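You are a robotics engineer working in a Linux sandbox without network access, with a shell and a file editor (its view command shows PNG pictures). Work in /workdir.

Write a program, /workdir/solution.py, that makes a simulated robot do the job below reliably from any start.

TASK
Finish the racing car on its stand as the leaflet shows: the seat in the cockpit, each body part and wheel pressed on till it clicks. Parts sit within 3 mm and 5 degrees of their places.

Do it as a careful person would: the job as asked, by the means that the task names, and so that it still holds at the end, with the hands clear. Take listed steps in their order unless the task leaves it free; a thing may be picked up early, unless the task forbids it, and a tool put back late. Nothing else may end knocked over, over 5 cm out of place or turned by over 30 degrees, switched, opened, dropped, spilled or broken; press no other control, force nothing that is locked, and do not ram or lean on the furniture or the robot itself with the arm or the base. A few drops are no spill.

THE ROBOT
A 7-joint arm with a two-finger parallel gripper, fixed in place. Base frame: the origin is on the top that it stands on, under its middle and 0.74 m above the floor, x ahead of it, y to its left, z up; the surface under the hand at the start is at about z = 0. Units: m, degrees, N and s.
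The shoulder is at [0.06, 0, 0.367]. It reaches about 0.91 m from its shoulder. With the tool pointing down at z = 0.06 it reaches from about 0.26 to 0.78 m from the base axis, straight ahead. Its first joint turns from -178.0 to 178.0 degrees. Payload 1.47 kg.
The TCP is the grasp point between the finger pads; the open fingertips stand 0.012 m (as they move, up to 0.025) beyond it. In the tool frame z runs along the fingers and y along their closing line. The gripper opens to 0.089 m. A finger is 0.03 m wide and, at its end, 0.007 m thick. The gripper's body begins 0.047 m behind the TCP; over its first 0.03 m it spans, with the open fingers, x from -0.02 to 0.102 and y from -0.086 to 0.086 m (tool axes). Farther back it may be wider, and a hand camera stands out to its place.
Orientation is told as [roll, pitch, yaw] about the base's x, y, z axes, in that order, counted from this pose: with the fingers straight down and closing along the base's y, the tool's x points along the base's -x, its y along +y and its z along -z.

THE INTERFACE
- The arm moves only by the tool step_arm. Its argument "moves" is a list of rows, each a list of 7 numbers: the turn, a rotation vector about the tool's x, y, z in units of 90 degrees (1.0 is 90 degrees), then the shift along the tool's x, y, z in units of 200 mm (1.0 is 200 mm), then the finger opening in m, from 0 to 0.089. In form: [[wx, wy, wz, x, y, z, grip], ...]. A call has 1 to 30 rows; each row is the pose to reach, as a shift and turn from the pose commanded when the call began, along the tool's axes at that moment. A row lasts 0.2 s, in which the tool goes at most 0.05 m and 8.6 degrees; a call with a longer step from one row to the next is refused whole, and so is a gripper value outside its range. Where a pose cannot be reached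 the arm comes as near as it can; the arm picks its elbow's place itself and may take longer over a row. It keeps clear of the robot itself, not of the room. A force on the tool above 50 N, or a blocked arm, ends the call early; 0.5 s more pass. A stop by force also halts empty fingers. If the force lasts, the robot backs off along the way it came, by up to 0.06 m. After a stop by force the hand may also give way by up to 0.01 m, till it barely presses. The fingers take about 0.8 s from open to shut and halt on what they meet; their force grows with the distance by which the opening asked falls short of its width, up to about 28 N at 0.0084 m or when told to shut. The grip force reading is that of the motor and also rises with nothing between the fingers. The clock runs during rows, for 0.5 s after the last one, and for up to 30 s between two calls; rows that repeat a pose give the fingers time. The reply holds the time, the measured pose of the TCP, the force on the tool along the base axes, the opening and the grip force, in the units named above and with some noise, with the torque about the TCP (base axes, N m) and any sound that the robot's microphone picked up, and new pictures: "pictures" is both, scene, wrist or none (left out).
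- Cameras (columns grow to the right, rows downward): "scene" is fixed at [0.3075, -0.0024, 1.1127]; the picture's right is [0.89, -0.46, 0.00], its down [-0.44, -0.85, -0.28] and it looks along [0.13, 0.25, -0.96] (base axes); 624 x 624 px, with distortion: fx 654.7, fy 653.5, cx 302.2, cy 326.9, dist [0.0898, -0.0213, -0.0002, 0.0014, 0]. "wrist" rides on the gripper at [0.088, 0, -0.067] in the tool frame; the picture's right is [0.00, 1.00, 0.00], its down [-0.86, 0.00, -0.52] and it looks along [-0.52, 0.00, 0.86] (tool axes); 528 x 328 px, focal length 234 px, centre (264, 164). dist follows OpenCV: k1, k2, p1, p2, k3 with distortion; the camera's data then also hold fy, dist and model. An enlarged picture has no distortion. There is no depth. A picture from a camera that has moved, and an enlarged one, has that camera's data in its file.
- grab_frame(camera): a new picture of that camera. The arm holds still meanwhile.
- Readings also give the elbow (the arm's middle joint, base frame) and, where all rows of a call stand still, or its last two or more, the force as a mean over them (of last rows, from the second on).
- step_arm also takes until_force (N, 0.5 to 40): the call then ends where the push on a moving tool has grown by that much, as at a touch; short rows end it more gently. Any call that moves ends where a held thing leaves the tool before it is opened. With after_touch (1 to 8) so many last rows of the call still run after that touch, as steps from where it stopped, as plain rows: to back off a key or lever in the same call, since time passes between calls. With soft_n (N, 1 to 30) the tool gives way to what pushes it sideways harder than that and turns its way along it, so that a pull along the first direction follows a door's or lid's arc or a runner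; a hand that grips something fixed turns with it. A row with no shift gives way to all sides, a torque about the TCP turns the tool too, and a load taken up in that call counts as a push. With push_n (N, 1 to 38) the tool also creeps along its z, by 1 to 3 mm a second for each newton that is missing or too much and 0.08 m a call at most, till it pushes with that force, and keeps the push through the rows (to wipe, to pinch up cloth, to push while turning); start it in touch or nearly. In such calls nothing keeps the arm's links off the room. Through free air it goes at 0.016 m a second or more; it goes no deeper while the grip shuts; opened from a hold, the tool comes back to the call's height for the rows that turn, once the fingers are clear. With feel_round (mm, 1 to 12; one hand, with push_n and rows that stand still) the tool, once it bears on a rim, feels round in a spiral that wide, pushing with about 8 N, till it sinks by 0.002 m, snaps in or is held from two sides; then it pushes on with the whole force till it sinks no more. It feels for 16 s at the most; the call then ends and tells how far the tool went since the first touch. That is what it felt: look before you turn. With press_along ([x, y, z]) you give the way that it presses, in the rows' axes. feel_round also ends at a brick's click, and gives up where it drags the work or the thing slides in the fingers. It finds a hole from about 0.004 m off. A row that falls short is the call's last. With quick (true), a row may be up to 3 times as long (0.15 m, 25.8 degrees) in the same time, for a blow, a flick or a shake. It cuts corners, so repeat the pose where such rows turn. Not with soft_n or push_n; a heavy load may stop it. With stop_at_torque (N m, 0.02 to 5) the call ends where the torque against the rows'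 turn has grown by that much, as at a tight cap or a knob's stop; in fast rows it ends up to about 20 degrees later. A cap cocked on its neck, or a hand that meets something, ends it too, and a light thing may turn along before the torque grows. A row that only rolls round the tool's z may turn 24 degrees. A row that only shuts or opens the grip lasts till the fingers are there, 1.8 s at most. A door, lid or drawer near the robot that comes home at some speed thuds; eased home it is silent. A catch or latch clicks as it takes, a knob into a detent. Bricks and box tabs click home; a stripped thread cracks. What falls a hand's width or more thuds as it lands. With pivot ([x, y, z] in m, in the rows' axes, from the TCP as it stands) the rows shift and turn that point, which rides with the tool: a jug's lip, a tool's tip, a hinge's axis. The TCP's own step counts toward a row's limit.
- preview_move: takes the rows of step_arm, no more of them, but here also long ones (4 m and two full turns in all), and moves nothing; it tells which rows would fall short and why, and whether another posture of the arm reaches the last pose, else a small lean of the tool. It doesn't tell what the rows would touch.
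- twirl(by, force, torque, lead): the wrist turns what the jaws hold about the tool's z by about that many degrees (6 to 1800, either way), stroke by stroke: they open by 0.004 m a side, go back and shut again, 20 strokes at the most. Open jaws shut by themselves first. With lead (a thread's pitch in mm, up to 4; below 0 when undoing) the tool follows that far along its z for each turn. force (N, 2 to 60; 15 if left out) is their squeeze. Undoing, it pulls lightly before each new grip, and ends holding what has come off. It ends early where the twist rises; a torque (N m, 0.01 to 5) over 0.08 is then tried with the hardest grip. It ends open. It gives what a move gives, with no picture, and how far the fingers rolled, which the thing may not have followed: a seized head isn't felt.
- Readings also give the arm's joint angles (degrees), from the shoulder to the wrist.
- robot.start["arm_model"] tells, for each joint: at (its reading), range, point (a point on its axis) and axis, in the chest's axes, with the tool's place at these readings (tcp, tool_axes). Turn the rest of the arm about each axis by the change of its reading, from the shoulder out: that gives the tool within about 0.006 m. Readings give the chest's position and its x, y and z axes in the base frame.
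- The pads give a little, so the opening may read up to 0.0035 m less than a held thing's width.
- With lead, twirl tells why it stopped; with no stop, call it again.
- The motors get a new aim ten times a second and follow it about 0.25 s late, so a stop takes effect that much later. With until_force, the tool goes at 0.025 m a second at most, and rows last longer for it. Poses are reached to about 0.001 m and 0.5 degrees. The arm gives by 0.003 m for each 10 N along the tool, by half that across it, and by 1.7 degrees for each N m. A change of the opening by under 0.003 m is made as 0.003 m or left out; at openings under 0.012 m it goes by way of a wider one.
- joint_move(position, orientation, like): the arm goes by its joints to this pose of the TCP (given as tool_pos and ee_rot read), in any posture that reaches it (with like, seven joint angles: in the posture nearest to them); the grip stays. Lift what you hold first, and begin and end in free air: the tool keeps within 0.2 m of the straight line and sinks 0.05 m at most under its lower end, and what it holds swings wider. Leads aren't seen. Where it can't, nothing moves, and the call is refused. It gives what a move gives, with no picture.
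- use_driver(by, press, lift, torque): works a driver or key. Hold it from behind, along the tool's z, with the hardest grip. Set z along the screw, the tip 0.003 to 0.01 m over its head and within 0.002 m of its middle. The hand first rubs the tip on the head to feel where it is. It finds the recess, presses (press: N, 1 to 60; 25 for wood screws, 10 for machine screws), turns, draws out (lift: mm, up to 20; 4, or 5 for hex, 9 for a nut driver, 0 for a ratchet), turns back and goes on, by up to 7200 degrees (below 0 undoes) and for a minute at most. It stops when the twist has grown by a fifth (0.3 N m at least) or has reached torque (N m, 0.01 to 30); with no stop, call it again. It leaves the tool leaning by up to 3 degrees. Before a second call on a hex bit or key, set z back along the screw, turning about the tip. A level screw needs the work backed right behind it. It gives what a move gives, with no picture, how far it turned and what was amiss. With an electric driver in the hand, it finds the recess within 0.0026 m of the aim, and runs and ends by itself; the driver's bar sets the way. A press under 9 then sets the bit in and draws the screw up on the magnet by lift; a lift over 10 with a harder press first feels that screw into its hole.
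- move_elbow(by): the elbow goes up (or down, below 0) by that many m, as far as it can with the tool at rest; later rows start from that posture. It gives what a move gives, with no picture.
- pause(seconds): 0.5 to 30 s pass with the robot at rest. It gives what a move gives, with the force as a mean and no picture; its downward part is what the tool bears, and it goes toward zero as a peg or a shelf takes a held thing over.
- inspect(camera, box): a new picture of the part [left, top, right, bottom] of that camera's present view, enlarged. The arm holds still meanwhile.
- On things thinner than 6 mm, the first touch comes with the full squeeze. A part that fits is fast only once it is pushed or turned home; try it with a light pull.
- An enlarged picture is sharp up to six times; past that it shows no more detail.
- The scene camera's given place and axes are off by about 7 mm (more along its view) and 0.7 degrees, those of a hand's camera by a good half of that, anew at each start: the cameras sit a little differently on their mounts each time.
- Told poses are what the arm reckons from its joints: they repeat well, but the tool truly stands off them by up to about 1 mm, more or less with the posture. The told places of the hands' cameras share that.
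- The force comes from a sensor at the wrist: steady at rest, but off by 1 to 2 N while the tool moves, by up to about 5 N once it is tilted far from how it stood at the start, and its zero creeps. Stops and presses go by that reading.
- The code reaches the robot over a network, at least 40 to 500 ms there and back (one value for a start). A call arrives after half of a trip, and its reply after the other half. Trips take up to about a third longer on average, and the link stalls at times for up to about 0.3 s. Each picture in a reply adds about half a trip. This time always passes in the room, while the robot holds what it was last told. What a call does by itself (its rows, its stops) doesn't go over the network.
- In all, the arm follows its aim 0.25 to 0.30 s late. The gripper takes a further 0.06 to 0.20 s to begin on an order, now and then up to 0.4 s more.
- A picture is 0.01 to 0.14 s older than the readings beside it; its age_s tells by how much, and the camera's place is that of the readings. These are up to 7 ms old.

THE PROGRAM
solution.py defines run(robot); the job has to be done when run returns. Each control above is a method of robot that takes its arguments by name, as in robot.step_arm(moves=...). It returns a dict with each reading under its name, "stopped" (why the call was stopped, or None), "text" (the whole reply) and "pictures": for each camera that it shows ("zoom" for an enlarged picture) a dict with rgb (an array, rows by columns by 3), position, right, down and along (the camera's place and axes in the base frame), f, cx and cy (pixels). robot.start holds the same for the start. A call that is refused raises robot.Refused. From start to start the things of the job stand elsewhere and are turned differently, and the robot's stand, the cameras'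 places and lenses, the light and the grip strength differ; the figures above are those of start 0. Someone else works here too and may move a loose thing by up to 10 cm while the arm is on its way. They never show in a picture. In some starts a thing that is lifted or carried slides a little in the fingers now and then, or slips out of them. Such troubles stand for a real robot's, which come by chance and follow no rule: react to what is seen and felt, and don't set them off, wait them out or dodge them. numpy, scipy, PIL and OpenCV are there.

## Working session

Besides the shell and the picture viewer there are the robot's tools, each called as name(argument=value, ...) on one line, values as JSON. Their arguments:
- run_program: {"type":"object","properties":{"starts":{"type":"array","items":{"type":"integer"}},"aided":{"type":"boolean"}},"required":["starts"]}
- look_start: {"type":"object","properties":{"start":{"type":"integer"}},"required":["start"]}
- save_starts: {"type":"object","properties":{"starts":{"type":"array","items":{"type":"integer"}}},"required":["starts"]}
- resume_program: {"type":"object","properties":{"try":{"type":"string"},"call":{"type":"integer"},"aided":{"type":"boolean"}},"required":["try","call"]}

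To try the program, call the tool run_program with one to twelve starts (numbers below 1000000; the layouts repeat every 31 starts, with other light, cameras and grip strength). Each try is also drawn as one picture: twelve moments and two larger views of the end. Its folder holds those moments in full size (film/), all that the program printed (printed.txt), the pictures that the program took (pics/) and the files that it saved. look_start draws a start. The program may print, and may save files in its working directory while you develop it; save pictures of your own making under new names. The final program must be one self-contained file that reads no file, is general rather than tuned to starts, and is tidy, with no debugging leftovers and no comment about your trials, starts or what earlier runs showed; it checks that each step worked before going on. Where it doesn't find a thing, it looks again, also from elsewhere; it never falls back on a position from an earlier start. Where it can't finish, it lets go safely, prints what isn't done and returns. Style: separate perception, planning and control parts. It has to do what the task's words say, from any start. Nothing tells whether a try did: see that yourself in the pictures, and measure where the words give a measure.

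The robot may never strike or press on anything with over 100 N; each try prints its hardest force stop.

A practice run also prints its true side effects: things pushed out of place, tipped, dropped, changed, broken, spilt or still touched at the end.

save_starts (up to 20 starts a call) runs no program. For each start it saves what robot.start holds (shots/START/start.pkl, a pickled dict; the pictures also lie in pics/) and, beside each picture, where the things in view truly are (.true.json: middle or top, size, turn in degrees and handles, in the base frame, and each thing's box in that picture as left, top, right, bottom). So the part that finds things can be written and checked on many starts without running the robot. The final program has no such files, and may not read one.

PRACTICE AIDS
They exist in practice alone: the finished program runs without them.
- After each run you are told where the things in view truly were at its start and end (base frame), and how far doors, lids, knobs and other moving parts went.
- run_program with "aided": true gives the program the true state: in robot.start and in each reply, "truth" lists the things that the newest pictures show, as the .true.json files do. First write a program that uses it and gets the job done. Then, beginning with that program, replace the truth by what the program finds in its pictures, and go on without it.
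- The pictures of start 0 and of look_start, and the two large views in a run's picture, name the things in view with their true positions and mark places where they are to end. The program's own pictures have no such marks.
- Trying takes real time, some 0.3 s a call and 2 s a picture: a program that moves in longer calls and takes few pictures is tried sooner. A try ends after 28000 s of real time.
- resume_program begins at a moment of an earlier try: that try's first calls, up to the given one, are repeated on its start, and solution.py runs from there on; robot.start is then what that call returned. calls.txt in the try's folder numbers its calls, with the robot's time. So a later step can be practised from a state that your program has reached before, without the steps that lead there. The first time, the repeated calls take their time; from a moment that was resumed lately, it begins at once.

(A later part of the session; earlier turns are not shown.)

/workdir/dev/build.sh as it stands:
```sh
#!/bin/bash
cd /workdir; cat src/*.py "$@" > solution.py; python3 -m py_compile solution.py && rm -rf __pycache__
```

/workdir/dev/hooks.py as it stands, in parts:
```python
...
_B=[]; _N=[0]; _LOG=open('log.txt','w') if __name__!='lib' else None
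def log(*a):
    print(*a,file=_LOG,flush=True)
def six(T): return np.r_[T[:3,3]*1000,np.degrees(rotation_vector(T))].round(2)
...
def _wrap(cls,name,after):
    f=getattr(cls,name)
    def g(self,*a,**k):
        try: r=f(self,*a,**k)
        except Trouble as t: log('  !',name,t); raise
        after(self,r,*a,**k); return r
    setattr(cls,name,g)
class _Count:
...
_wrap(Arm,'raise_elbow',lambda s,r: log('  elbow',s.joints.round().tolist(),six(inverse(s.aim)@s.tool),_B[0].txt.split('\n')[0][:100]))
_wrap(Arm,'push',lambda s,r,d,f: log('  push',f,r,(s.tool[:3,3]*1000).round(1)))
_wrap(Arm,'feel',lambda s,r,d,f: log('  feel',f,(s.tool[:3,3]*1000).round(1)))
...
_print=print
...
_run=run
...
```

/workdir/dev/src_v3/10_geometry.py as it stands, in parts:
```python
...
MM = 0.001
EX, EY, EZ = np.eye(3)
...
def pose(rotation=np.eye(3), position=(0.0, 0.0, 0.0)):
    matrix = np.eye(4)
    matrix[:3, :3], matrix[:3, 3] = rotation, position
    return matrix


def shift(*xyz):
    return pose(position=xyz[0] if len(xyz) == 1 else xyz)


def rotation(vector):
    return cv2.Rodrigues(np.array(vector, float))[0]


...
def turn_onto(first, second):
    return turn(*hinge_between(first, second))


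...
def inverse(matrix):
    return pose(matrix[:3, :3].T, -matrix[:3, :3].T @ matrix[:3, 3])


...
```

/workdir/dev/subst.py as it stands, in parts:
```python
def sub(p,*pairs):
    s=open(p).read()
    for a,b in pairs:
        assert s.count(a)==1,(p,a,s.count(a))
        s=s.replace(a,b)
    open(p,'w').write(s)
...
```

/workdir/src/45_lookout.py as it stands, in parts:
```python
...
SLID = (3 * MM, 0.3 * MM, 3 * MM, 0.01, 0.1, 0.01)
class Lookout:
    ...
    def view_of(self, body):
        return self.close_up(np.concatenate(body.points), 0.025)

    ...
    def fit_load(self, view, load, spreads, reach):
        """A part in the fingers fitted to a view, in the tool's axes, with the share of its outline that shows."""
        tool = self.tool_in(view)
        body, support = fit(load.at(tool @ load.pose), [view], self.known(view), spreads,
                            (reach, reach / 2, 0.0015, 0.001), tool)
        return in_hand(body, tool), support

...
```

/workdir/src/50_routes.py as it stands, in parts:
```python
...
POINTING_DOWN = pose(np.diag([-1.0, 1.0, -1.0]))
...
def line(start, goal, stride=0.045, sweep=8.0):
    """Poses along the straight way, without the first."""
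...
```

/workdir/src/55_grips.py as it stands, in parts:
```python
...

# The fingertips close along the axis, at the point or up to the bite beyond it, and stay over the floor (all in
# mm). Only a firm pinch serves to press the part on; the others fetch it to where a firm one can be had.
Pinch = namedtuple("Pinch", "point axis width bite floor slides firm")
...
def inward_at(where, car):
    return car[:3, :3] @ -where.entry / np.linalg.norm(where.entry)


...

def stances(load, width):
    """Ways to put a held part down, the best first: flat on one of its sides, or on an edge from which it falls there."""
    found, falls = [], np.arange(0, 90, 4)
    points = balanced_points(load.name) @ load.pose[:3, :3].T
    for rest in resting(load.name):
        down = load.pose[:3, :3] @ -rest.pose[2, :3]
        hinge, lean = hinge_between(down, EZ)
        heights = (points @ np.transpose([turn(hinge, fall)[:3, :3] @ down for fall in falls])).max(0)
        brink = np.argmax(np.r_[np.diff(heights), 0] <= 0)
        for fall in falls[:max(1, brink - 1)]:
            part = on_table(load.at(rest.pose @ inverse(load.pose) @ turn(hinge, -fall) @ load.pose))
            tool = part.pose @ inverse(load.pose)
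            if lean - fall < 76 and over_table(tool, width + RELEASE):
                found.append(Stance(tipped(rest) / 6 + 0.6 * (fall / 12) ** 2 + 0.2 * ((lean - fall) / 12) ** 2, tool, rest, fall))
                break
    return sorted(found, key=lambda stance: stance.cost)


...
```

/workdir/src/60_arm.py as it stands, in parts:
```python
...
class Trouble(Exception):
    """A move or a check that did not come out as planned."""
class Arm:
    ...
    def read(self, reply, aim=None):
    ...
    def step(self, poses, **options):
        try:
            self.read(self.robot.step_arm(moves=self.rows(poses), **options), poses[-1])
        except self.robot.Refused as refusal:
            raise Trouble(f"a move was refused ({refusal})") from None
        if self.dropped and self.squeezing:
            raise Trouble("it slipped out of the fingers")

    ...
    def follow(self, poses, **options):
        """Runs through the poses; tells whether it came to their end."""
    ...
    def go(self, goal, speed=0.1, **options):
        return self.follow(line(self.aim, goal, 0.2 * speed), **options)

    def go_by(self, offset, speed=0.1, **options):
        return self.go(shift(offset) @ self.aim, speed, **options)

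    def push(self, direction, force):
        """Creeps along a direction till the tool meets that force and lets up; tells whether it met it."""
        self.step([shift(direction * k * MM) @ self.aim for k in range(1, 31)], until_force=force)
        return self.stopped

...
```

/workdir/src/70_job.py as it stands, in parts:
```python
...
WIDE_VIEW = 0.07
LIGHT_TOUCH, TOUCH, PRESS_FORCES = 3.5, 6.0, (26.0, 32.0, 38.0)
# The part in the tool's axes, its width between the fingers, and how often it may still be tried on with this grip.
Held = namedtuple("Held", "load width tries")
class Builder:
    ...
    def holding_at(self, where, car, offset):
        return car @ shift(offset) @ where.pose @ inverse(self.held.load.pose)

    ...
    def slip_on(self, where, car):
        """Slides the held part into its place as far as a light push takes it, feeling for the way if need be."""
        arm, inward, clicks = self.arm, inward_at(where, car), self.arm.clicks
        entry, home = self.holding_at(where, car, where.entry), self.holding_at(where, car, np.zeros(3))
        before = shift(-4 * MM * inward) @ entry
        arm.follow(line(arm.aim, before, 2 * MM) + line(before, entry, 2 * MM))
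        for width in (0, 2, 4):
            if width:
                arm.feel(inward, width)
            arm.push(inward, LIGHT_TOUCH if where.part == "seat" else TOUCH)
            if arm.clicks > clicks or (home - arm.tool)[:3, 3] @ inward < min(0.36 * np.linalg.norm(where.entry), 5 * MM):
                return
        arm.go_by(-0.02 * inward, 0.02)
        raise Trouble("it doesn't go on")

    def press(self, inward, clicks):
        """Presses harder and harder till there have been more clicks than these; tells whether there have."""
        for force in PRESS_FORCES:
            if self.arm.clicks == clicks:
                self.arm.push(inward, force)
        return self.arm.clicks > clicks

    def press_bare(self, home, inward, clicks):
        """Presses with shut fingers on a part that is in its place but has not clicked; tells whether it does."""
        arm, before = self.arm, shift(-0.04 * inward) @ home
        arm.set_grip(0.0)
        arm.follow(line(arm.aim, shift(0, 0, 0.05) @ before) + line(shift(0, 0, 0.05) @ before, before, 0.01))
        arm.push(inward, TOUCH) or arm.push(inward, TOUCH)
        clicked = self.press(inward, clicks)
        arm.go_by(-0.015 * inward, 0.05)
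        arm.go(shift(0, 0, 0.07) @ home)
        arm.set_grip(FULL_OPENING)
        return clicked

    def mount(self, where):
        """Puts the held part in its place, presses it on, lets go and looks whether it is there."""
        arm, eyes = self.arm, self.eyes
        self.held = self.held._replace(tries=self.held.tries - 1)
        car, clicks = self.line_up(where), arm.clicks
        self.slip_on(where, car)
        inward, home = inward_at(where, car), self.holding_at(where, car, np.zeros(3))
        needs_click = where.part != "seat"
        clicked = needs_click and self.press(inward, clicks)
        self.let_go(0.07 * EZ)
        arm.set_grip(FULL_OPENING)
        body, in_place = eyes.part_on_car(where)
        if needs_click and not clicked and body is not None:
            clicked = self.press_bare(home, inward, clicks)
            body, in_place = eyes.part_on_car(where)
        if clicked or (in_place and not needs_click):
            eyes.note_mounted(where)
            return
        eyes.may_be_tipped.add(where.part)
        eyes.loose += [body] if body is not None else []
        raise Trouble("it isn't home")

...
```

```bash
cd /workdir; ls runs | tail -20; for d in runs/026_*; do echo "### $d"; awk '/== seat/{print; exit} /pick seat/{f=1} f' $d/log.txt | cut -c1-330 | head -50; done
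```

```text
019_start2
020_start2
021_start4
021_start6
022_start13
023_start13
024_start13
024_start16
024_start19
024_start2
025_start11
025_start12
025_start13
025_start16
025_start19
026_start11
026_start13
026_start15
026_start17
026_start23
### runs/026_start11
  pick seat ((0, 1, 36, 0, 6, 0), np.float64(0.0338), [0.0, 0.0, 0.0], True)
  pick seat ((0, 1, 36, 0, 6, 0), np.float64(0.0338), [0.0, 0.0, 0.0], True)
  travel -> [ 33.7    0.74   0.12 237.73 -30.44 -19.23] j [46.0, 62.0, -8.0, 65.0, -38.0, 45.0, 92.0] call 40
   fit#12 refine seat sup 1.00 moved [ 0.59 -1.58 -0.11 -0.03 -0.04  0.54]
  refine seat [ 720.88  389.     -0.16    0.04   -0.06 -113.49]
  pick seat ((0, 1, 36, 0, 6, 0), np.float64(0.0338), [0.0, 0.0, 0.0], True)
   fit#13 refine seat sup 1.00 moved [-0.03  0.17 -0.11 -0.03 -0.03  0.03]
  refine seat [ 720.86  389.16   -0.27    0.05   -0.11 -113.46]
   fit#14 load_in seat sup 0.82 moved [ 0.39  0.74  0.01 -0.01  0.01  0.45]
  elbow [-5.0, 21.0, 39.0, 138.0, 69.0, 18.0, -126.0] [0. 0. 0. 0. 0. 0.] t: 90.1
  travel -> [ 39.86   0.47   0.13 129.13  27.48 -22.75] j [-5.0, 21.0, 39.0, 138.0, 69.0, 18.0, -126.0] call 54
   fit#15 load_in seat sup 0.99 moved [ 0.03  0.04 -0.01 -0.01 -0.   -0.09]
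   fit#16 load_in seat sup 0.99 moved [ 0.07  0.07 -0.01 -0.01 -0.   -0.11]
   fit#0 car_seen_in chassis sup 0.80 moved [0.21 0.94 0.26 0.   0.01 0.  ]
   call 59 step_arm {'until_force': 3.5} stopped in row 4: FORCE | force: [0.2, -0.4, 0.6] / gripper_width: 0.0198
  push 3.5 True [418.4 300.1 108.9]
   call 60 step_arm {'push_n': 9.0, 'feel_round': 2, 'press_along': [-0.5823207711800843, -0.0034388335025346125, 0.8129518398259359]} stopped in row 18: it sank and bears again, or is held from two sides | force: [0.2, -0.1, 1.3] / mean force: [-0.06, 1.73, 6.84] / gripper_width: 0.0198 / the tool went since the first touch: [0
  feel 2 [419.1 306.1 101.5]
   call 61 step_arm {'until_force': 3.5} stopped in row 3: FORCE | force: [0.4, 0.0, 0.9] / gripper_width: 0.0198
  push 3.5 True [419.1 306.  101.5]
   call 62 step_arm {'push_n': 9.0, 'feel_round': 4, 'press_along': [-0.5823292707152385, 0.0036598583846095523, 0.8129447865045096]} stopped in row 30: it sank and bears again, or is held from two sides | force: [0.8, 0.2, 1.0] / mean force: [0.29, 1.74, 7.29] / gripper_width: 0.0198 / the tool went since the first touch: [-0.0
  feel 4 [418.6 309.6  95.2]
   call 63 step_arm {'until_force': 3.5} stopped in row 2: FORCE | force: [0.7, 0.0, 1.1] / gripper_width: 0.0198
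  push 3.5 True [418.6 309.5  95.2]
   fit#0 car_seen_in chassis sup 0.89 moved [ 0.13  0.95  0.23 -0.01  0.05  0.02]
   fit#17 part_on_car seat sup 0.65 moved [-0.35  0.01 -0.14 -0.19  0.87 -0.32]
  on car True [-0.47  0.9   0.1  -0.19  0.92 -0.31]
== seat True call 67 t 118.1
### runs/026_start13
  pick seat ((0, 1, 0, 0, 0, 0), np.float64(0.0338), [0.0, 0.0, 0.0], True)
  pick seat ((0, 1, 0, 0, 0, 0), np.float64(0.0338), [0.0, 0.0, 0.0], True)
  elbow [5.0, 12.0, -20.0, 140.0, 9.0, 28.0, 8.0] [0. 0. 0. 0. 0. 0.] t: 44.0
  travel -> [-16.27   0.42   0.13 194.72  -0.04   0.01] j [5.0, 12.0, -20.0, 140.0, 9.0, 28.0, 8.0] call 39
   fit#12 refine seat sup 1.00 moved [ 0.67 -0.94 -0.14 -0.   -0.01  0.13]
  refine seat [ 454.76 -113.38   -0.2    -0.04   -0.02 -120.85]
  pick seat ((0, 1, 0, 0, 0, 0), np.float64(0.0338), [0.0, 0.0, 0.0], True)
   fit#13 refine seat sup 1.00 moved [-0.16  0.03 -0.05  0.    0.02  0.03]
  refine seat [ 454.6  -113.34   -0.26   -0.06   -0.01 -120.82]
   fit#14 load_in seat sup 1.00 moved [ 0.46 -1.07  0.01 -0.05 -0.01  0.33]
  travel -> [ -1.26   0.39   0.13 133.53  -0.19   0.19] j [4.0, 8.0, -6.0, 146.0, 2.0, 26.0, -48.0] call 52
   fit#15 load_in seat sup 0.97 moved [ 0.18 -0.1   0.   -0.03  0.01  0.26]
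   fit#16 load_in seat sup 0.93 moved [ 0.2  -0.11  0.   -0.03  0.    0.37]
   fit#0 car_seen_in chassis sup 0.86 moved [ 0.08  0.37 -0.16 -0.01 -0.03 -0.04]
   call 57 step_arm {'until_force': 3.5} stopped in row 5: FORCE | force: [-0.2, -0.3, 0.5] / gripper_width: 0.0201
  push 3.5 True [446.9  -8.8 103.4]
   call 58 step_arm {'push_n': 9.0, 'feel_round': 2, 'press_along': [0.003744012329484301, 0.003585150606794577, 0.9999865644431446]}  | force: [2.0, -0.7, 7.5] / mean force: [-0.19, 0.92, 7.67] / gripper_width: 0.0201 / the tool went since the first touch: [-0.0007, 0.0035, -0.0048]
  feel 2 [446.8  -5.1  98.3]
   call 59 step_arm {'until_force': 3.5} stopped in row 4: FORCE | force: [0.0, -0.6, -0.1] / gripper_width: 0.0201
  push 3.5 True [447.   -5.2  97.9]
   call 60 step_arm {'push_n': 9.0, 'feel_round': 4, 'press_along': [0.050844973901200005, -0.008618079664100626, 0.9986693733823471]}  | force: [2.1, 0.4, 8.7] / mean force: [1.95, 0.4, 7.53] / gripper_width: 0.0201 / the tool went since the first touch: [0.002, 0.0026, -0.0056]
  feel 4 [449.8  -2.3  91.6]
   call 61 step_arm {'until_force': 3.5} stopped in row 7: FORCE | force: [0.0, -0.5, 0.7] / gripper_width: 0.0201
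  push 3.5 True [450.9  -1.3  88.3]
   fit#0 car_seen_in chassis sup 0.91 moved [ 0.17 -0.02  0.05 -0.04 -0.02 -0.03]
   fit#17 part_on_car seat sup 0.22 moved [-0.21  0.1  -0.79 -0.28 -0.32  0.42]
  on car False None
>> seat: it isn't home
  travel -> [ -0.19   0.44   0.42 180.     0.   -27.  ] j [2.0, -27.0, -2.0, 138.0, -2.0, 43.0, 1.0] call 67
   facing eye -0.42 gold 0.00 flipped False
   rec#18 [0.373, 0.158, 0.015] ('front wheel', [0.3749, 0.1554, 0.021], 135.0, 1.0, 0.88)
  travel -> [ 10.65   0.43   0.3  120.84   0.     0.  ] j [17.0, -6.0, -6.0, 128.0, -1.0, 57.0, -59.0] call 73
   rec#19 [0.103, 0.02, 0.015] None
  travel -> [-11.13   0.43   0.3  239.06   0.     0.  ] j [-1.0, -6.0, -10.0, 129.0, -1.0, 57.0, 60.0] call 80
   facing eye -0.66 gold 0.00 flipped False
   rec#20 [0.372, 0.163, 0.015] ('front wheel', [0.3746, 0.1567, 0.0214], 135.4, 1.0, 0.9)
   rec#21 [0.103, -0.014, 0.015] None
   rec#22 [0.155, 0.357, 0.015] None
   rec#23 [0.098, 0.302, 0.015] None
  travel -> [ -0.72   0.44   0.42 180.    -0.   -27.  ] j [13.0, -28.0, -12.0, 138.0, -9.0, 43.0, 7.0] call 88
   facing eye -0.42 gold 0.00 flipped False
   rec#24 [0.373, 0.158, 0.015] ('front wheel', [0.3752, 0.1556, 0.021], 135.0, 1.0, 0.91)
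  travel -> [ 34.28   0.44   0.42 180.    -0.   -27.  ] j [33.0, -28.0, 2.0, 138.0, 1.0, 43.0, -0.0] call 93
  elbow [-24.0, -28.0, -10.0, 138.0, -8.0, 43.0, 6.0] [0. 0. 0. 0. 0. 0.] t: 133.9
  travel -> [-35.72   0.44   0.42 180.    -0.   -27.  ] j [-24.0, -28.0, -10.0, 138.0, -8.0, 43.0, 6.0] call 99
  elbow [48.0, -28.0, 14.0, 137.0, 11.0, 43.0, -8.0] [0. 0. 0. 0. 0. 0.] t: 142.4
  travel -> [ 64.28   0.44   0.42 180.    -0.   -27.  ] j [48.0, -28.0, 14.0, 137.0, 11.0, 43.0, -8.0] call 105
   rec#25 [0.052, 0.251, 0.015] None
   rec#26 [0.142, 0.377, 0.015] None
  elbow [-39.0, -30.0, -23.0, 137.0, -18.0, 44.0, 14.0] [0. 0. 0. 0. 0. 0.] t: 152.5
### runs/026_start15
  pick seat ((0, 1, 0, 0, 0, 0), np.float64(0.0338), [0.0, 0.0, 0.0], True)
  pick seat ((0, 1, 0, 0, 0, 0), np.float64(0.0338), [0.0, 0.0, 0.0], True)
  travel -> [43.99  0.58  0.13 63.24  0.02 -0.03] j [52.0, 36.0, -9.0, 101.0, 8.0, 44.0, -122.0] call 40
   fit#13 refine seat sup 1.00 moved [-0.5   0.12 -0.04 -0.03  0.01 -1.28]
  refine seat [486.22 399.64  -0.06   0.02   0.    69.47]
  pick seat ((0, 1, 0, 0, 0, 0), np.float64(0.0338), [0.0, 0.0, 0.0], True)
   fit#14 refine seat sup 0.99 moved [-0.05  0.27 -0.01  0.    0.    0.14]
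  refine seat [486.16 399.91  -0.07   0.03   0.    69.61]
   fit#15 load_in seat sup 0.66 moved [-0.07 -0.58  0.   -0.02  0.   -0.29]
  elbow [75.0, 1.0, -24.0, 156.0, 1.0, 23.0, -40.0] [0. 0. 0. 0. 0. 0.] t: 56.4
  travel -> [ 51.     0.33   0.13 141.51  -0.11   0.21] j [75.0, 1.0, -24.0, 156.0, 1.0, 23.0, -40.0] call 54
   fit#16 load_in seat sup 1.00 moved [ 0.17 -0.05 -0.01 -0.02  0.03  0.07]
   fit#17 load_in seat sup 1.00 moved [ 0.2  -0.06 -0.01 -0.03  0.03 -0.07]
   fit#0 car_seen_in chassis sup 0.95 moved [-0.29  0.1   0.16  0.02 -0.01  0.01]
   call 59 step_arm {'until_force': 3.5} stopped in row 5: FORCE | force: [0.0, -0.2, 0.4] / gripper_width: 0.02
  push 3.5 True [270.7 259.6 103.5]
   call 60 step_arm {'push_n': 9.0, 'feel_round': 2, 'press_along': [0.008935487327472395, -0.005115561531680874, 0.9999469926433281]} stopped in row 30: it sank and bears again, or is held from two sides | force: [0.3, -0.1, 1.1] / mean force: [0.53, 0.65, 7.69] / gripper_width: 0.02 / the tool went since the first touch: [-0.0
  feel 2 [269.7 261.4  97.6]
   call 61 step_arm {'until_force': 3.5} stopped in row 3: FORCE | force: [0.2, -0.4, 0.3] / gripper_width: 0.02
  push 3.5 True [269.9 261.6  97.7]
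   call 62 step_arm {'push_n': 9.0, 'feel_round': 4, 'press_along': [0.05079907132504038, -0.005104660665943569, 0.9986958479897666]} stopped in row 30: it sank and bears again, or is held from two sides | force: [0.4, -0.2, 1.1] / mean force: [0.93, 1.56, 7.37] / gripper_width: 0.02 / the tool went since the first touch: [-0.00
  feel 4 [269.5 265.2  90.1]
   call 63 step_arm {'until_force': 3.5} stopped in row 3: FORCE | force: [0.1, -0.3, 0.6] / gripper_width: 0.02
  push 3.5 True [269.6 265.6  90. ]
   fit#0 car_seen_in chassis sup 0.89 moved [-0.4   0.12  0.22 -0.   -0.02 -0.01]
   fit#18 part_on_car seat sup 0.34 moved [-0.2   0.08 -0.8  -0.27  0.06  0.42]
  on car False None
>> seat: it isn't home
  travel -> [ 51.72   0.44   0.42 180.    -0.   -27.  ] j [65.0, -28.0, -12.0, 137.0, -9.0, 43.0, 7.0] call 69
   rec#19 [0.15, 0.023, 0.015] None
  travel -> [ 64.04   0.38   0.3  122.32   0.     0.  ] j [84.0, -17.0, -19.0, 139.0, -6.0, 57.0, -52.0] call 74
   rec#20 [0.383, -0.163, 0.015] None
  travel -> [ 39.34   0.38   0.3  237.62   0.     0.  ] j [56.0, -17.0, -16.0, 139.0, -5.0, 57.0, 62.0] call 79
   facing eye -0.67 gold 0.00 flipped False
   rec#21 [0.098, 0.327, 0.015] ('front wheel', [0.1041, 0.3251, 0.0211], -179.4, 1.0, 0.92)
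   rec#22 [0.11, 0.006, 0.015] None
   rec#23 [-0.191, 0.312, 0.015] None
  elbow [72.0, -29.0, -18.0, 137.0, -14.0, 44.0, 11.0] [0. 0. 0. 0. 0. 0.] t: 110.9
  travel -> [ 51.4    0.44   0.42 180.     0.   -27.  ] j [72.0, -29.0, -18.0, 137.0, -14.0, 44.0, 11.0] call 87
   rec#24 [0.15, 0.022, 0.015] None
  travel -> [ 86.4    0.44   0.42 180.    -0.   -27.  ] j [92.0, -27.0, -5.0, 137.0, -4.0, 43.0, 3.0] call 94
  elbow [42.0, -29.0, -22.0, 137.0, -17.0, 45.0, 13.0] [0. 0. 0. 0. 0. 0.] t: 120.6
  travel -> [ 16.4    0.44   0.42 180.     0.   -27.  ] j [42.0, -29.0, -22.0, 137.0, -17.0, 45.0, 13.0] call 99
   facing eye 0.16 gold 1.00 flipped False
   rec#25 [0.433, 0.327, 0.015] ('front wheel', [0.4341, 0.3247, 0.0212], 0.3, 1.0, 0.78)
   rec#26 [0.144, -0.029, 0.015] None
   rec#27 [0.73, 0.482, 0.015] None
  travel -> [116.4    0.44   0.42 180.     0.   -27.  ] j [130.0, -28.0, -12.0, 137.0, -10.0, 43.0, 8.0] call 107
   rec#28 [-0.216, 0.317, 0.015] None
  ~ follow short [ 0.26 -3.23  2.38  0.22 -0.3  -0.44] t: 138.6 / tool_pos: [0.4897, -0.1006, 0.418] / ee_rot: [0.0, 26.7, 166.9] / force: [0.4, -0.1, 0.0] / mean force: [0.49, -0.05, 0.11] / moment: [0.01, 0.04, 0.0] / gripper_width: 0.0884 / finger_force: 0.0 / joint angles: [47.5, -43.5, -47.5, 134.2, -45.6, 57.0, 33.7] / elb
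### runs/026_start17
  pick seat ((0, 1, 0, 0, 0, 0), np.float64(0.0338), [0.0, 0.0, 0.0], True)
  pick seat ((0, 1, 0, 0, 0, 0), np.float64(0.0338), [0.0, 0.0, 0.0], True)
  travel -> [ 28.52   0.55   0.13 208.04  -0.04   0.02] j [36.0, 30.0, -8.0, 111.0, 6.0, 39.0, 24.0] call 47
   fit#14 refine seat sup 1.00 moved [ 0.53 -0.01 -0.15 -0.   -0.01 -0.13]
  refine seat [529.6  260.1   -0.17  -0.04  -0.03 -89.66]
  pick seat ((0, 1, 0, 0, 0, 0), np.float64(0.0338), [0.0, 0.0, 0.0], True)
   fit#15 refine seat sup 1.00 moved [ 0.11  0.1  -0.1  -0.02  0.01  0.08]
  refine seat [529.7  260.19  -0.27  -0.07  -0.03 -89.58]
   fit#16 load_in seat sup 1.00 moved [-0.46  0.1  -0.   -0.04  0.01  0.32]
  travel -> [ 44.89   0.37   0.13 134.87   0.02  -0.13] j [31.0, 6.0, 14.0, 150.0, -4.0, 24.0, -42.0] call 60
   fit#17 load_in seat sup 0.97 moved [ 0.27  0.05 -0.01 -0.03  0.03 -0.15]
   fit#18 load_in seat sup 1.00 moved [ 0.31  0.06 -0.01 -0.03  0.02 -0.03]
   fit#0 car_seen_in chassis sup 0.94 moved [-0.04  0.51 -0.01 -0.01  0.01  0.  ]
   call 65 step_arm {'until_force': 3.5} stopped in row 22: FORCE | force: [0.0, 0.2, 0.2] / gripper_width: 0.02
  push 3.5 True [320.3 260.2  85.3]
   fit#0 car_seen_in chassis sup 0.98 moved [-0.16  0.51  0.19 -0.    0.01 -0.01]
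   fit#19 part_on_car seat sup 0.50 moved [ 0.28  0.15  0.4  -0.09  0.15 -0.32]
  on car True [ 0.07  0.63  0.59 -0.1   0.17 -0.32]
== seat True call 69 t 78.5
### runs/026_start23
  pick seat ((0, -1, 0, 0, 0, 0), np.float64(0.0338), [0.0, 0.0, 0.0], True)
  pick seat ((0, -1, 0, 0, 0, 0), np.float64(0.0338), [0.0, 0.0, 0.0], True)
  travel -> [-95.14   0.24   0.13 190.15   0.    -0.  ] j [-82.0, -20.0, -18.0, 175.0, -15.0, 25.0, 20.0] call 41
   fit#15 refine seat sup 1.00 moved [-0.3  -0.38 -0.24  0.06 -0.02  0.09]
  refine seat [  35.75 -246.91   -0.29    0.15   -0.03  -15.21]
  pick seat ((0, -1, 0, 0, 0, 0), np.float64(0.0338), [0.0, 0.0, 0.0], True)
   fit#16 refine seat sup 0.00 moved [-0.47  0.12  0.   -0.    0.    0.02]
   rec#17 [0.036, -0.247, 0.018] None
  refine seat None
>> seat: it has been moved
  travel -> [-95.55   0.44   0.42 180.    -0.   -27.  ] j [-84.0, -28.0, -10.0, 137.0, -8.0, 43.0, 6.0] call 49
   rec#18 [-0.029, -0.264, 0.015] ('seat', [-0.0292, -0.2668, -0.0001], -11.3, 1.0, 0.85)
  searched; missing []
  pick seat ((0, -1, 0, 0, 0, 0), np.float64(0.0338), [0.0, 0.0, 0.0], True)
  pick seat ((0, -1, 0, 0, 0, 0), np.float64(0.0338), [0.0, 0.0, 0.0], True)
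  elbow [-91.0, -13.0, -21.0, 169.0, -12.0, 23.0, 1.0] [0. 0. 0. 0. 0. 0.] t: 57.3
  travel -> [-108.74    0.27    0.13  172.55   -0.03   -0.  ] j [-91.0, -13.0, -21.0, 169.0, -12.0, 23.0, 1.0] call 56
   fit#19 refine seat sup 1.00 moved [-0.13 -0.56 -0.21  0.04 -0.    0.14]
  refine seat [ -29.37 -267.33   -0.29    0.1     0.03  -11.14]
  pick seat ((0, -1, 0, 0, 0, 0), np.float64(0.0338), [0.0, 0.0, 0.0], True)
   fit#20 refine seat sup 1.00 moved [ 0.05  0.38 -0.16  0.    0.01 -0.06]
  refine seat [ -29.32 -266.95   -0.46    0.11    0.04  -11.2 ]
   fit#21 load_in seat sup 1.00 moved [-0.3  -1.56 -0.02 -0.02  0.01  0.72]
  travel -> [-60.96   0.31   0.13 298.36   0.16  -0.38] j [-60.0, -4.0, -1.0, 162.0, 1.0, 22.0, 117.0] call 70
   fit#22 load_in seat sup 0.96 moved [ 0.39 -0.12 -0.03 -0.01  0.01  0.28]
   fit#23 load_in seat sup 0.99 moved [ 0.4  -0.18 -0.03 -0.01  0.01  0.24]
   fit#0 car_seen_in chassis sup 0.93 moved [-0.68 -0.01  0.21  0.06 -0.01  0.06]
   call 75 step_arm {'until_force': 3.5} stopped in row 23: FORCE | force: [0.5, 0.3, 0.2] / gripper_width: 0.0201
  push 3.5 True [ 208.8 -269.6   86.1]
   fit#0 car_seen_in chassis sup 0.95 moved [-0.46 -0.15  0.34  0.06 -0.01  0.02]
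   fit#24 part_on_car seat sup 0.93 moved [ 0.06 -0.44 -0.32  0.28 -0.76  0.2 ]
  on car True [ 0.46 -0.81  0.01  0.29 -0.69  0.22]
== seat True call 79 t 85.6
```

View /workdir/start0/pics/000_scene.png

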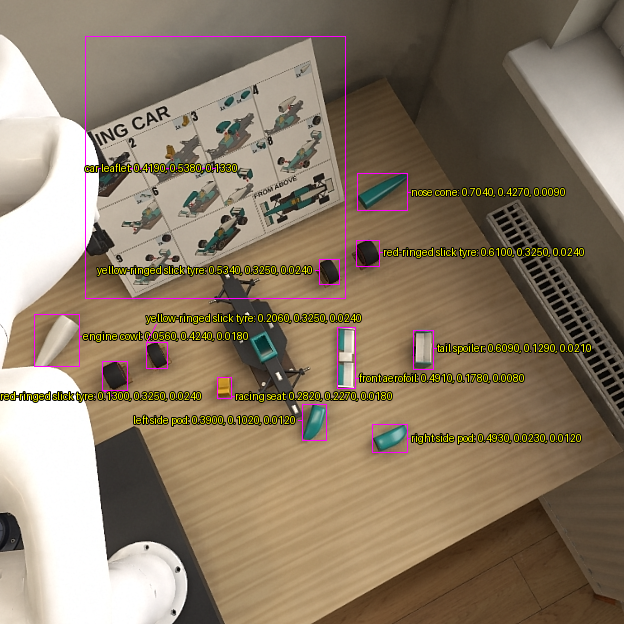

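```bash
cd /workdir; cat > dev/e3.py <<'E'

class Done(Exception): pass
def slip_on(self, where, car):
    arm, eyes, inward = self.arm, self.eyes, inward_at(where, car)
    entry = self.holding_at(where, car, where.entry)
    arm.follow(line(arm.aim, entry, 2 * MM))
    load=self.held.load
    _print('tool tilt', six(inverse(car)@entry@POINTING_DOWN), 'load', six(load.pose))
    def at(dx,dy,dz): return self.holding_at(where, car, where.entry+np.array([dx,dy,dz])*MM)
    out=[]; first=True
    for dy in np.arange(2,-2.1,-0.5):
        row=[]
        for dx in np.arange(-2,2.1,0.5):
            arm.step([at(dx,dy,-1)]*2)
            arm.step([at(dx,dy,-1-0.5*k) for k in range(1,13)],until_force=2.0)
            z=(inverse(car)@arm.tool@load.pose)[2,3]/MM
            row.append(f'{z:5.1f}{"*" if arm.stopped else " "}')
            if first and arm.stopped:
                first=False
            arm.step([shift(0,0,at(0,0,-1)[2,3]-arm.aim[2,3])@arm.aim])
        view=eyes.view_of(load.at(arm.tool@load.pose)); seen,s=eyes.fit_load(view,load,SLID,3*MM)
        _print(f'{dy:4.1f}',' '.join(row), six(seen.pose@inverse(load.pose))[[0,2,4]],round(s,2))
    raise Done
Builder.slip_on=slip_on
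def run(robot):
    _B.append(_Count(robot))
    try: _run(_B[0])
    except Done: pass
E
dev/build.sh dev/hooks.py dev/e3.py
```

```text
(no output)
```

run_program(starts=[13,15,11], aided=true)

```text
start 13: the program ran to its end; ended at 375 s after 307 calls; force stops 0; side effects: rc seat is still touched; picture: runs/027_start13/film.png
truly, at the start (base frame, m): racing seat middle [0.454, -0.112, 0.018], turned -121.0 degrees; front aerofoil middle [0.251, -0.033, 0.008], turned -99.0 degrees; nose cone middle [0.832, -0.057, 0.009], turned 99.0 degrees; left side pod middle [0.45, 0.105, 0.012], turned -114.0 degrees; right side pod middle [0.428, -0.198, 0.012], turned 117.0 degrees; engine cowl middle [0.351, 0.048, 0.018], turned 97.0 degrees; tail spoiler middle [0.59, -0.326, 0.021], turned -142.0 degrees; yellow-ringed slick tyre middle [0.375, 0.155, 0.024], turned -45.0 degrees; red-ringed slick tyre middle [0.322, 0.208, 0.024], turned -45.0 degrees; yellow-ringed slick tyre middle [0.607, -0.077, 0.024], turned -45.0 degrees; red-ringed slick tyre middle [0.661, -0.131, 0.024], turned -45.0 degrees; car leaflet middle [0.642, 0.139, 0.133], turned -47.0 degrees
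truly, at the end (base frame, m): racing seat middle [0.439, -0.019, 0.076], turned -46.0 degrees; front aerofoil middle [0.251, -0.033, 0.008], turned -99.0 degrees; nose cone middle [0.832, -0.057, 0.009], turned 99.0 degrees; left side pod middle [0.45, 0.105, 0.012], turned -114.0 degrees; right side pod middle [0.428, -0.198, 0.012], turned 117.0 degrees; engine cowl middle [0.351, 0.048, 0.018], turned 97.0 degrees; tail spoiler middle [0.59, -0.326, 0.021], turned -142.0 degrees; yellow-ringed slick tyre middle [0.375, 0.155, 0.024], turned -45.0 degrees; yellow-ringed slick tyre middle [0.607, -0.077, 0.024], turned -45.0 degrees; red-ringed slick tyre middle [0.661, -0.131, 0.024], turned -45.0 degrees; car leaflet middle [0.642, 0.139, 0.133], turned -47.0 degrees
tool tilt [  1.2   -5.53 106.86   0.2    0.32 -91.01] load [-10.37  -0.95  48.31 128.19 125.95   0.28]
 2.0  56.1*  55.9*  55.9*  56.0*  56.0*  56.0*  56.4*  56.1*  56.0* [ 0.26 -0.04 -0.03] 1.0
 1.5  55.9*  56.1*  56.3*  56.0*  55.8*  54.8*  55.2*  54.9*  54.7* [-0.58 -0.71  0.91] 0.95
 1.0  54.9*  55.0*  54.8*  55.0*  55.0*  55.0*  54.8*  54.7*  54.9* [-0.68 -0.61  0.92] 0.98
 0.5  54.6*  54.9*  54.7*  54.7*  54.9*  54.8*  54.7*  54.8*  54.7* [-0.58 -0.6   0.77] 0.97
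 0.0  54.9*  54.8*  54.8*  55.0*  55.0*  54.7*  54.5*  54.7*  54.9* [-0.53 -0.57  0.61] 0.95
-0.5  54.5*  54.8*  54.5*  54.9*  55.1*  54.5*  54.8*  54.8*  54.9* [-0.21 -0.68  0.1 ] 0.95
-1.0  54.8*  54.8*  54.6*  54.8*  54.8*  54.7*  55.0*  54.5*  54.9* [-0.28 -0.62  0.13] 0.93
-1.5  54.7*  54.8*  54.6*  54.8*  54.8*  54.9*  54.9*  55.0*  54.8* [-0.22 -0.66  0.1 ] 0.97
-2.0  54.7*  54.8*  54.8*  54.9*  55.0*  54.9*  54.8*  54.9*  54.9* [-0.07 -0.77 -0.01] 0.95

start 15: the program ran to its end; ended at 339 s after 312 calls; force stops 0; side effects: rc seat is still touched; picture: runs/027_start15/film.png
truly, at the start (base frame, m): racing seat middle [0.487, 0.4, 0.018], turned 70.0 degrees; front aerofoil middle [0.352, 0.092, 0.008], turned 40.0 degrees; nose cone middle [0.572, 0.079, 0.009], turned -10.0 degrees; left side pod middle [-0.042, 0.358, 0.012], turned 87.0 degrees; right side pod middle [0.533, 0.241, 0.012], turned -91.0 degrees; engine cowl middle [0.187, 0.106, 0.018], turned 165.0 degrees; tail spoiler middle [0.406, 0.203, 0.021], turned 125.0 degrees; yellow-ringed slick tyre middle [0.106, 0.325, 0.024], turned 0.0 degrees; red-ringed slick tyre middle [0.03, 0.325, 0.024], turned 0.0 degrees; yellow-ringed slick tyre middle [0.434, 0.325, 0.024], turned 0.0 degrees; red-ringed slick tyre middle [0.51, 0.325, 0.024], turned 0.0 degrees; car leaflet middle [0.264, 0.532, 0.133], turned -1.0 degrees
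truly, at the end (base frame, m): racing seat middle [0.272, 0.247, 0.075], turned 0.0 degrees; front aerofoil middle [0.352, 0.092, 0.008], turned 40.0 degrees; nose cone middle [0.572, 0.079, 0.009], turned -10.0 degrees; right side pod middle [0.533, 0.241, 0.012], turned -91.0 degrees; engine cowl middle [0.187, 0.106, 0.018], turned 165.0 degrees; tail spoiler middle [0.406, 0.203, 0.021], turned 125.0 degrees; yellow-ringed slick tyre middle [0.106, 0.325, 0.024], turned 0.0 degrees; yellow-ringed slick tyre middle [0.434, 0.325, 0.024], turned 0.0 degrees; red-ringed slick tyre middle [0.51, 0.325, 0.024], turned 0.0 degrees; car leaflet middle [0.264, 0.532, 0.133], turned -1.0 degrees
tool tilt [  0.6   -5.41 106.07  -0.3   -0.06 -90.19] load [ -10.01   -0.45   47.61 -127.45 -127.03    0.42]
 2.0  56.2*  56.3*  56.3*  56.3*  56.3*  56.1*  56.2*  56.3*  56.2* [-0.18  0.16  0.46] 0.93
 1.5  56.3*  56.0*  56.0*  56.1*  51.3   52.0   56.3*  56.2*  56.3* [-0.3   0.29  0.46] 0.98
 1.0  56.2*  56.2*  56.1*  56.1*  56.3*  56.0*  55.8*  56.2*  56.0* [-0.21  0.2   0.47] 0.93
 0.5  56.4*  56.3*  56.0*  56.0*  56.1*  55.8*  56.0*  56.3*  56.2* [-0.09  0.09  0.41] 0.89
 0.0  55.9*  56.1*  56.4*  56.2*  54.0*  56.1*  56.2*  56.4*  56.2* [-0.17  0.21  0.32] 0.93
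-0.5  56.1*  56.3*  56.1*  56.1*  56.3*  56.2*  56.1*  56.2*  56.1* [-0.22  0.25  0.38] 0.89
-1.0  56.3*  56.0*  56.1*  56.2*  56.2*  56.2*  56.3*  56.3*  56.1* [-0.2   0.25  0.32] 0.91
-1.5  56.0*  56.3*  56.0*  55.7*  56.2*  56.1*  56.1*  56.3*  56.0* [0.02 0.13 0.01] 0.91
-2.0  56.0*  56.0*  56.2*  56.1*  56.2*  55.7*  56.2*  56.1*  56.2* [-0.07  0.21  0.01] 0.91

start 11: the program ran to its end; ended at 438 s after 310 calls; force stops 0; side effects: rc seat is still touched; picture: runs/027_start11/film.png
truly, at the start (base frame, m): racing seat middle [0.722, 0.39, 0.018], turned -114.0 degrees; front aerofoil middle [0.085, 0.273, 0.008], turned -77.0 degrees; nose cone middle [0.722, 0.273, 0.009], turned 173.0 degrees; left side pod middle [0.38, 0.124, 0.012], turned 107.0 degrees; right side pod middle [0.561, 0.122, 0.012], turned 100.0 degrees; engine cowl middle [0.203, 0.194, 0.018], turned -99.0 degrees; tail spoiler middle [0.641, 0.047, 0.021], turned 165.0 degrees; yellow-ringed slick tyre middle [0.256, 0.375, 0.024], turned 0.0 degrees; red-ringed slick tyre middle [0.18, 0.375, 0.024], turned 0.0 degrees; yellow-ringed slick tyre middle [0.584, 0.375, 0.024], turned 0.0 degrees; red-ringed slick tyre middle [0.66, 0.375, 0.024], turned 0.0 degrees
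truly, at the end (base frame, m): racing seat middle [0.422, 0.298, 0.075], turned 1.0 degrees; front aerofoil middle [0.085, 0.273, 0.008], turned -77.0 degrees; nose cone middle [0.722, 0.273, 0.009], turned 173.0 degrees; left side pod middle [0.38, 0.124, 0.012], turned 107.0 degrees; right side pod middle [0.561, 0.122, 0.012], turned 100.0 degrees; engine cowl middle [0.203, 0.194, 0.018], turned -99.0 degrees; tail spoiler middle [0.641, 0.047, 0.021], turned 165.0 degrees; yellow-ringed slick tyre middle [0.256, 0.375, 0.024], turned 0.0 degrees; red-ringed slick tyre middle [0.18, 0.375, 0.024], turned 0.0 degrees; yellow-ringed slick tyre middle [0.584, 0.375, 0.024], turned 0.0 degrees; red-ringed slick tyre middle [0.66, 0.375, 0.024], turned 0.0 degrees; car leaflet middle [0.478, 0.573, 0.133], turned 1.0 degrees
tool tilt [  0.03 -15.39 110.85  28.11  28.03 -86.22] load [-30.86  -0.24  42.28 106.19 107.28  34.63]
 2.0  56.6*  56.5*  56.7*  56.8*  56.7*  52.0   56.6*  56.7*  56.7* [-0.38 -0.23  0.46] 0.87
 1.5  56.6*  56.7*  56.8*  56.8*  56.4*  56.7*  56.5*  56.6*  56.6* [-0.38 -0.25  0.48] 0.87
 1.0  56.8*  56.7*  56.7*  51.2   51.9   51.9   56.5*  56.5*  56.5* [-0.03 -0.25  0.19] 0.86
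 0.5  56.7*  56.8*  56.8*  51.3   51.4   56.3*  56.5*  56.4*  56.5* [-0.07 -0.63  0.49] 0.79
 0.0  56.7*  56.5*  56.7*  56.5*  56.2*  56.5*  56.5*  56.5*  56.5* [ 0.27 -0.55  0.06] 0.93
-0.5  56.8*  56.6*  56.9*  56.2*  56.8*  56.3*  56.6*  56.4*  56.4* [-0.21 -0.52  0.26] 0.88
-1.0  56.8*  56.8*  56.8*  56.6*  56.3*  56.3*  56.7*  56.5*  56.5* [-0.25 -0.34  0.11] 0.9
-1.5  56.7*  56.5*  56.7*  56.7*  56.2*  56.3*  56.8*  56.7*  56.8* [-0.34 -0.34  0.21] 0.81
-2.0  57.1*  56.9*  56.7*  56.7*  56.2*  56.3*  56.6*  56.7*  56.6* [-0.29 -0.62  0.34] 0.8
```

```bash
cd /workdir; cat dev/subst.py; python3 - <<'E'
exec(open('dev/subst.py').read())
sub('src/60_arm.py',
('''    def push(self, direction, force):
        """Creeps along a direction till the tool meets that force and lets up; tells whether it met it."""
        self.step([shift(direction * k * MM) @ self.aim for k in range(1, 31)], until_force=force)
''','''    def push(self, direction, force, reach=0.03):
        """Creeps along a direction till the tool meets that force and lets up; tells whether it met it."""
        self.step([shift(direction * reach * k / 30) @ self.aim for k in range(1, 31)], until_force=force)
'''))
sub('src/70_job.py',
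('''LIGHT_TOUCH, TOUCH, PRESS_FORCES = 3.5, 6.0, (26.0, 32.0, 38.0)
''','''GRAZE, LIGHT_TOUCH, TOUCH, PRESS_FORCES = 2.2, 3.5, 6.0, (26.0, 32.0, 38.0)
'''),
('''            arm.push(inward, LIGHT_TOUCH if where.part == "seat" else TOUCH)
''','''            arm.push(inward, TOUCH)
'''),
('''    def press(self, inward, clicks):
''','''    def seat_in(self, where, car):
        """Dips a front corner of the seat into the cockpit, feels for the walls there, rights the seat and lowers it."""
        arm, (across, along, up) = self.arm, car[:3, :3].T
        corner = squared(self.held.load).pose @ shift(SEAT_CORNER)
        home = car @ where.pose @ shift(SEAT_CORNER)

        def holding(spot, tip):
            return pose(home[:3, :3] @ rotation(tip * SEAT_TIP), spot) @ inverse(corner)

        arm.go(holding(home[:3, 3] + where.entry[2] * up + 3.5 * MM * (along - across), 1.0), 0.02)
        arm.push(-up, GRAZE, 0.01)
        arm.go_by(MM * up)
        if arm.push(across, GRAZE, 0.01) and arm.push(-along, GRAZE, 0.01):
            spot = (arm.tool @ corner)[:3, 3] + 0.3 * MM * (along - across)
            arm.follow([holding(spot, tip) for tip in np.linspace(1, 0, 9)], until_force=TOUCH)
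            for force in (LIGHT_TOUCH, TOUCH):
                arm.push(-up, force, 0.02)
                if (arm.tool @ corner - home)[:3, 3] @ up < 2 * MM:
                    return
        arm.go_by(0.025 * up, 0.02)
        raise Trouble("it doesn't go in")

    def press(self, inward, clicks):
'''),
('''        self.slip_on(where, car)
        inward, home = inward_at(where, car), self.holding_at(where, car, np.zeros(3))
        needs_click = where.part != "seat"
''','''        needs_click = where.part != "seat"
        (self.slip_on if needs_click else self.seat_in)(where, car)
        inward, home = inward_at(where, car), self.holding_at(where, car, np.zeros(3))
'''))
sub('src/55_grips.py',
('''
# The fingertips close along''','''# The seat goes in tipped, with its right front edge leading, and is righted about this point on that edge.
SEAT_CORNER, SEAT_TIP = np.array([9.9, -15.85, 2]) * MM, np.radians([6.0, 10.0, 0.0])

# The fingertips close along'''),
('''def stances(load, width):
''','''def squared(load):
    """A held part with flat sides, turned so that these lie flush with the pads."""
    side = load.pose[:3, 0]
    return load.at(shift(load.middle) @ turn_onto(side, np.sign(side[1]) * EY) @ shift(-load.middle) @ load.pose)


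def stances(load, width):
'''))
sub('dev/hooks.py',
("_wrap(Arm,'push',lambda s,r,d,f: log('  push',f,r,(s.tool[:3,3]*1000).round(1)))","_wrap(Arm,'push',lambda s,r,d,f,*a: log('  push',f,r,(s.tool[:3,3]*1000).round(1)))"))
E
cat > dev/e4.py <<'E'

class Done(Exception): pass
_si=Builder.seat_in
def seat_in(self,where,car):
    arm=self.arm; st=arm.step; corner = squared(self.held.load).pose @ shift(SEAT_CORNER); home = car @ where.pose @ shift(SEAT_CORNER)
    def step(poses,**k):
        st(poses,**k); _print('  ',k.get('until_force'),'stop' if arm.stopped else '    ',six(inverse(home)@arm.tool@corner),'aim',six(inverse(home)@poses[-1]@corner)[:3],_B[0].txt.split('force: ')[1].split('\n')[0])
    arm.step=step
    try: _si(self,where,car)
    finally: arm.step=st
Builder.seat_in=seat_in
_fin=Builder.finish
def finish(self,where):
    r=_fin(self,where); _print('finish',r); raise Done
Builder.finish=finish
def run(robot):
    _B.append(_Count(robot))
    try: _run(_B[0])
    except Done: pass
E
dev/build.sh dev/hooks.py dev/e4.py
```

```text
def sub(p,*pairs):
    s=open(p).read()
    for a,b in pairs:
        assert s.count(a)==1,(p,a,s.count(a))
        s=s.replace(a,b)
    open(p,'w').write(s)
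def between(p,a,b,new):
    s=open(p).read(); i=s.index(a); j=s.index(b,i) if b else len(s)
    open(p,'w').write(s[:i]+new+s[j:])
```

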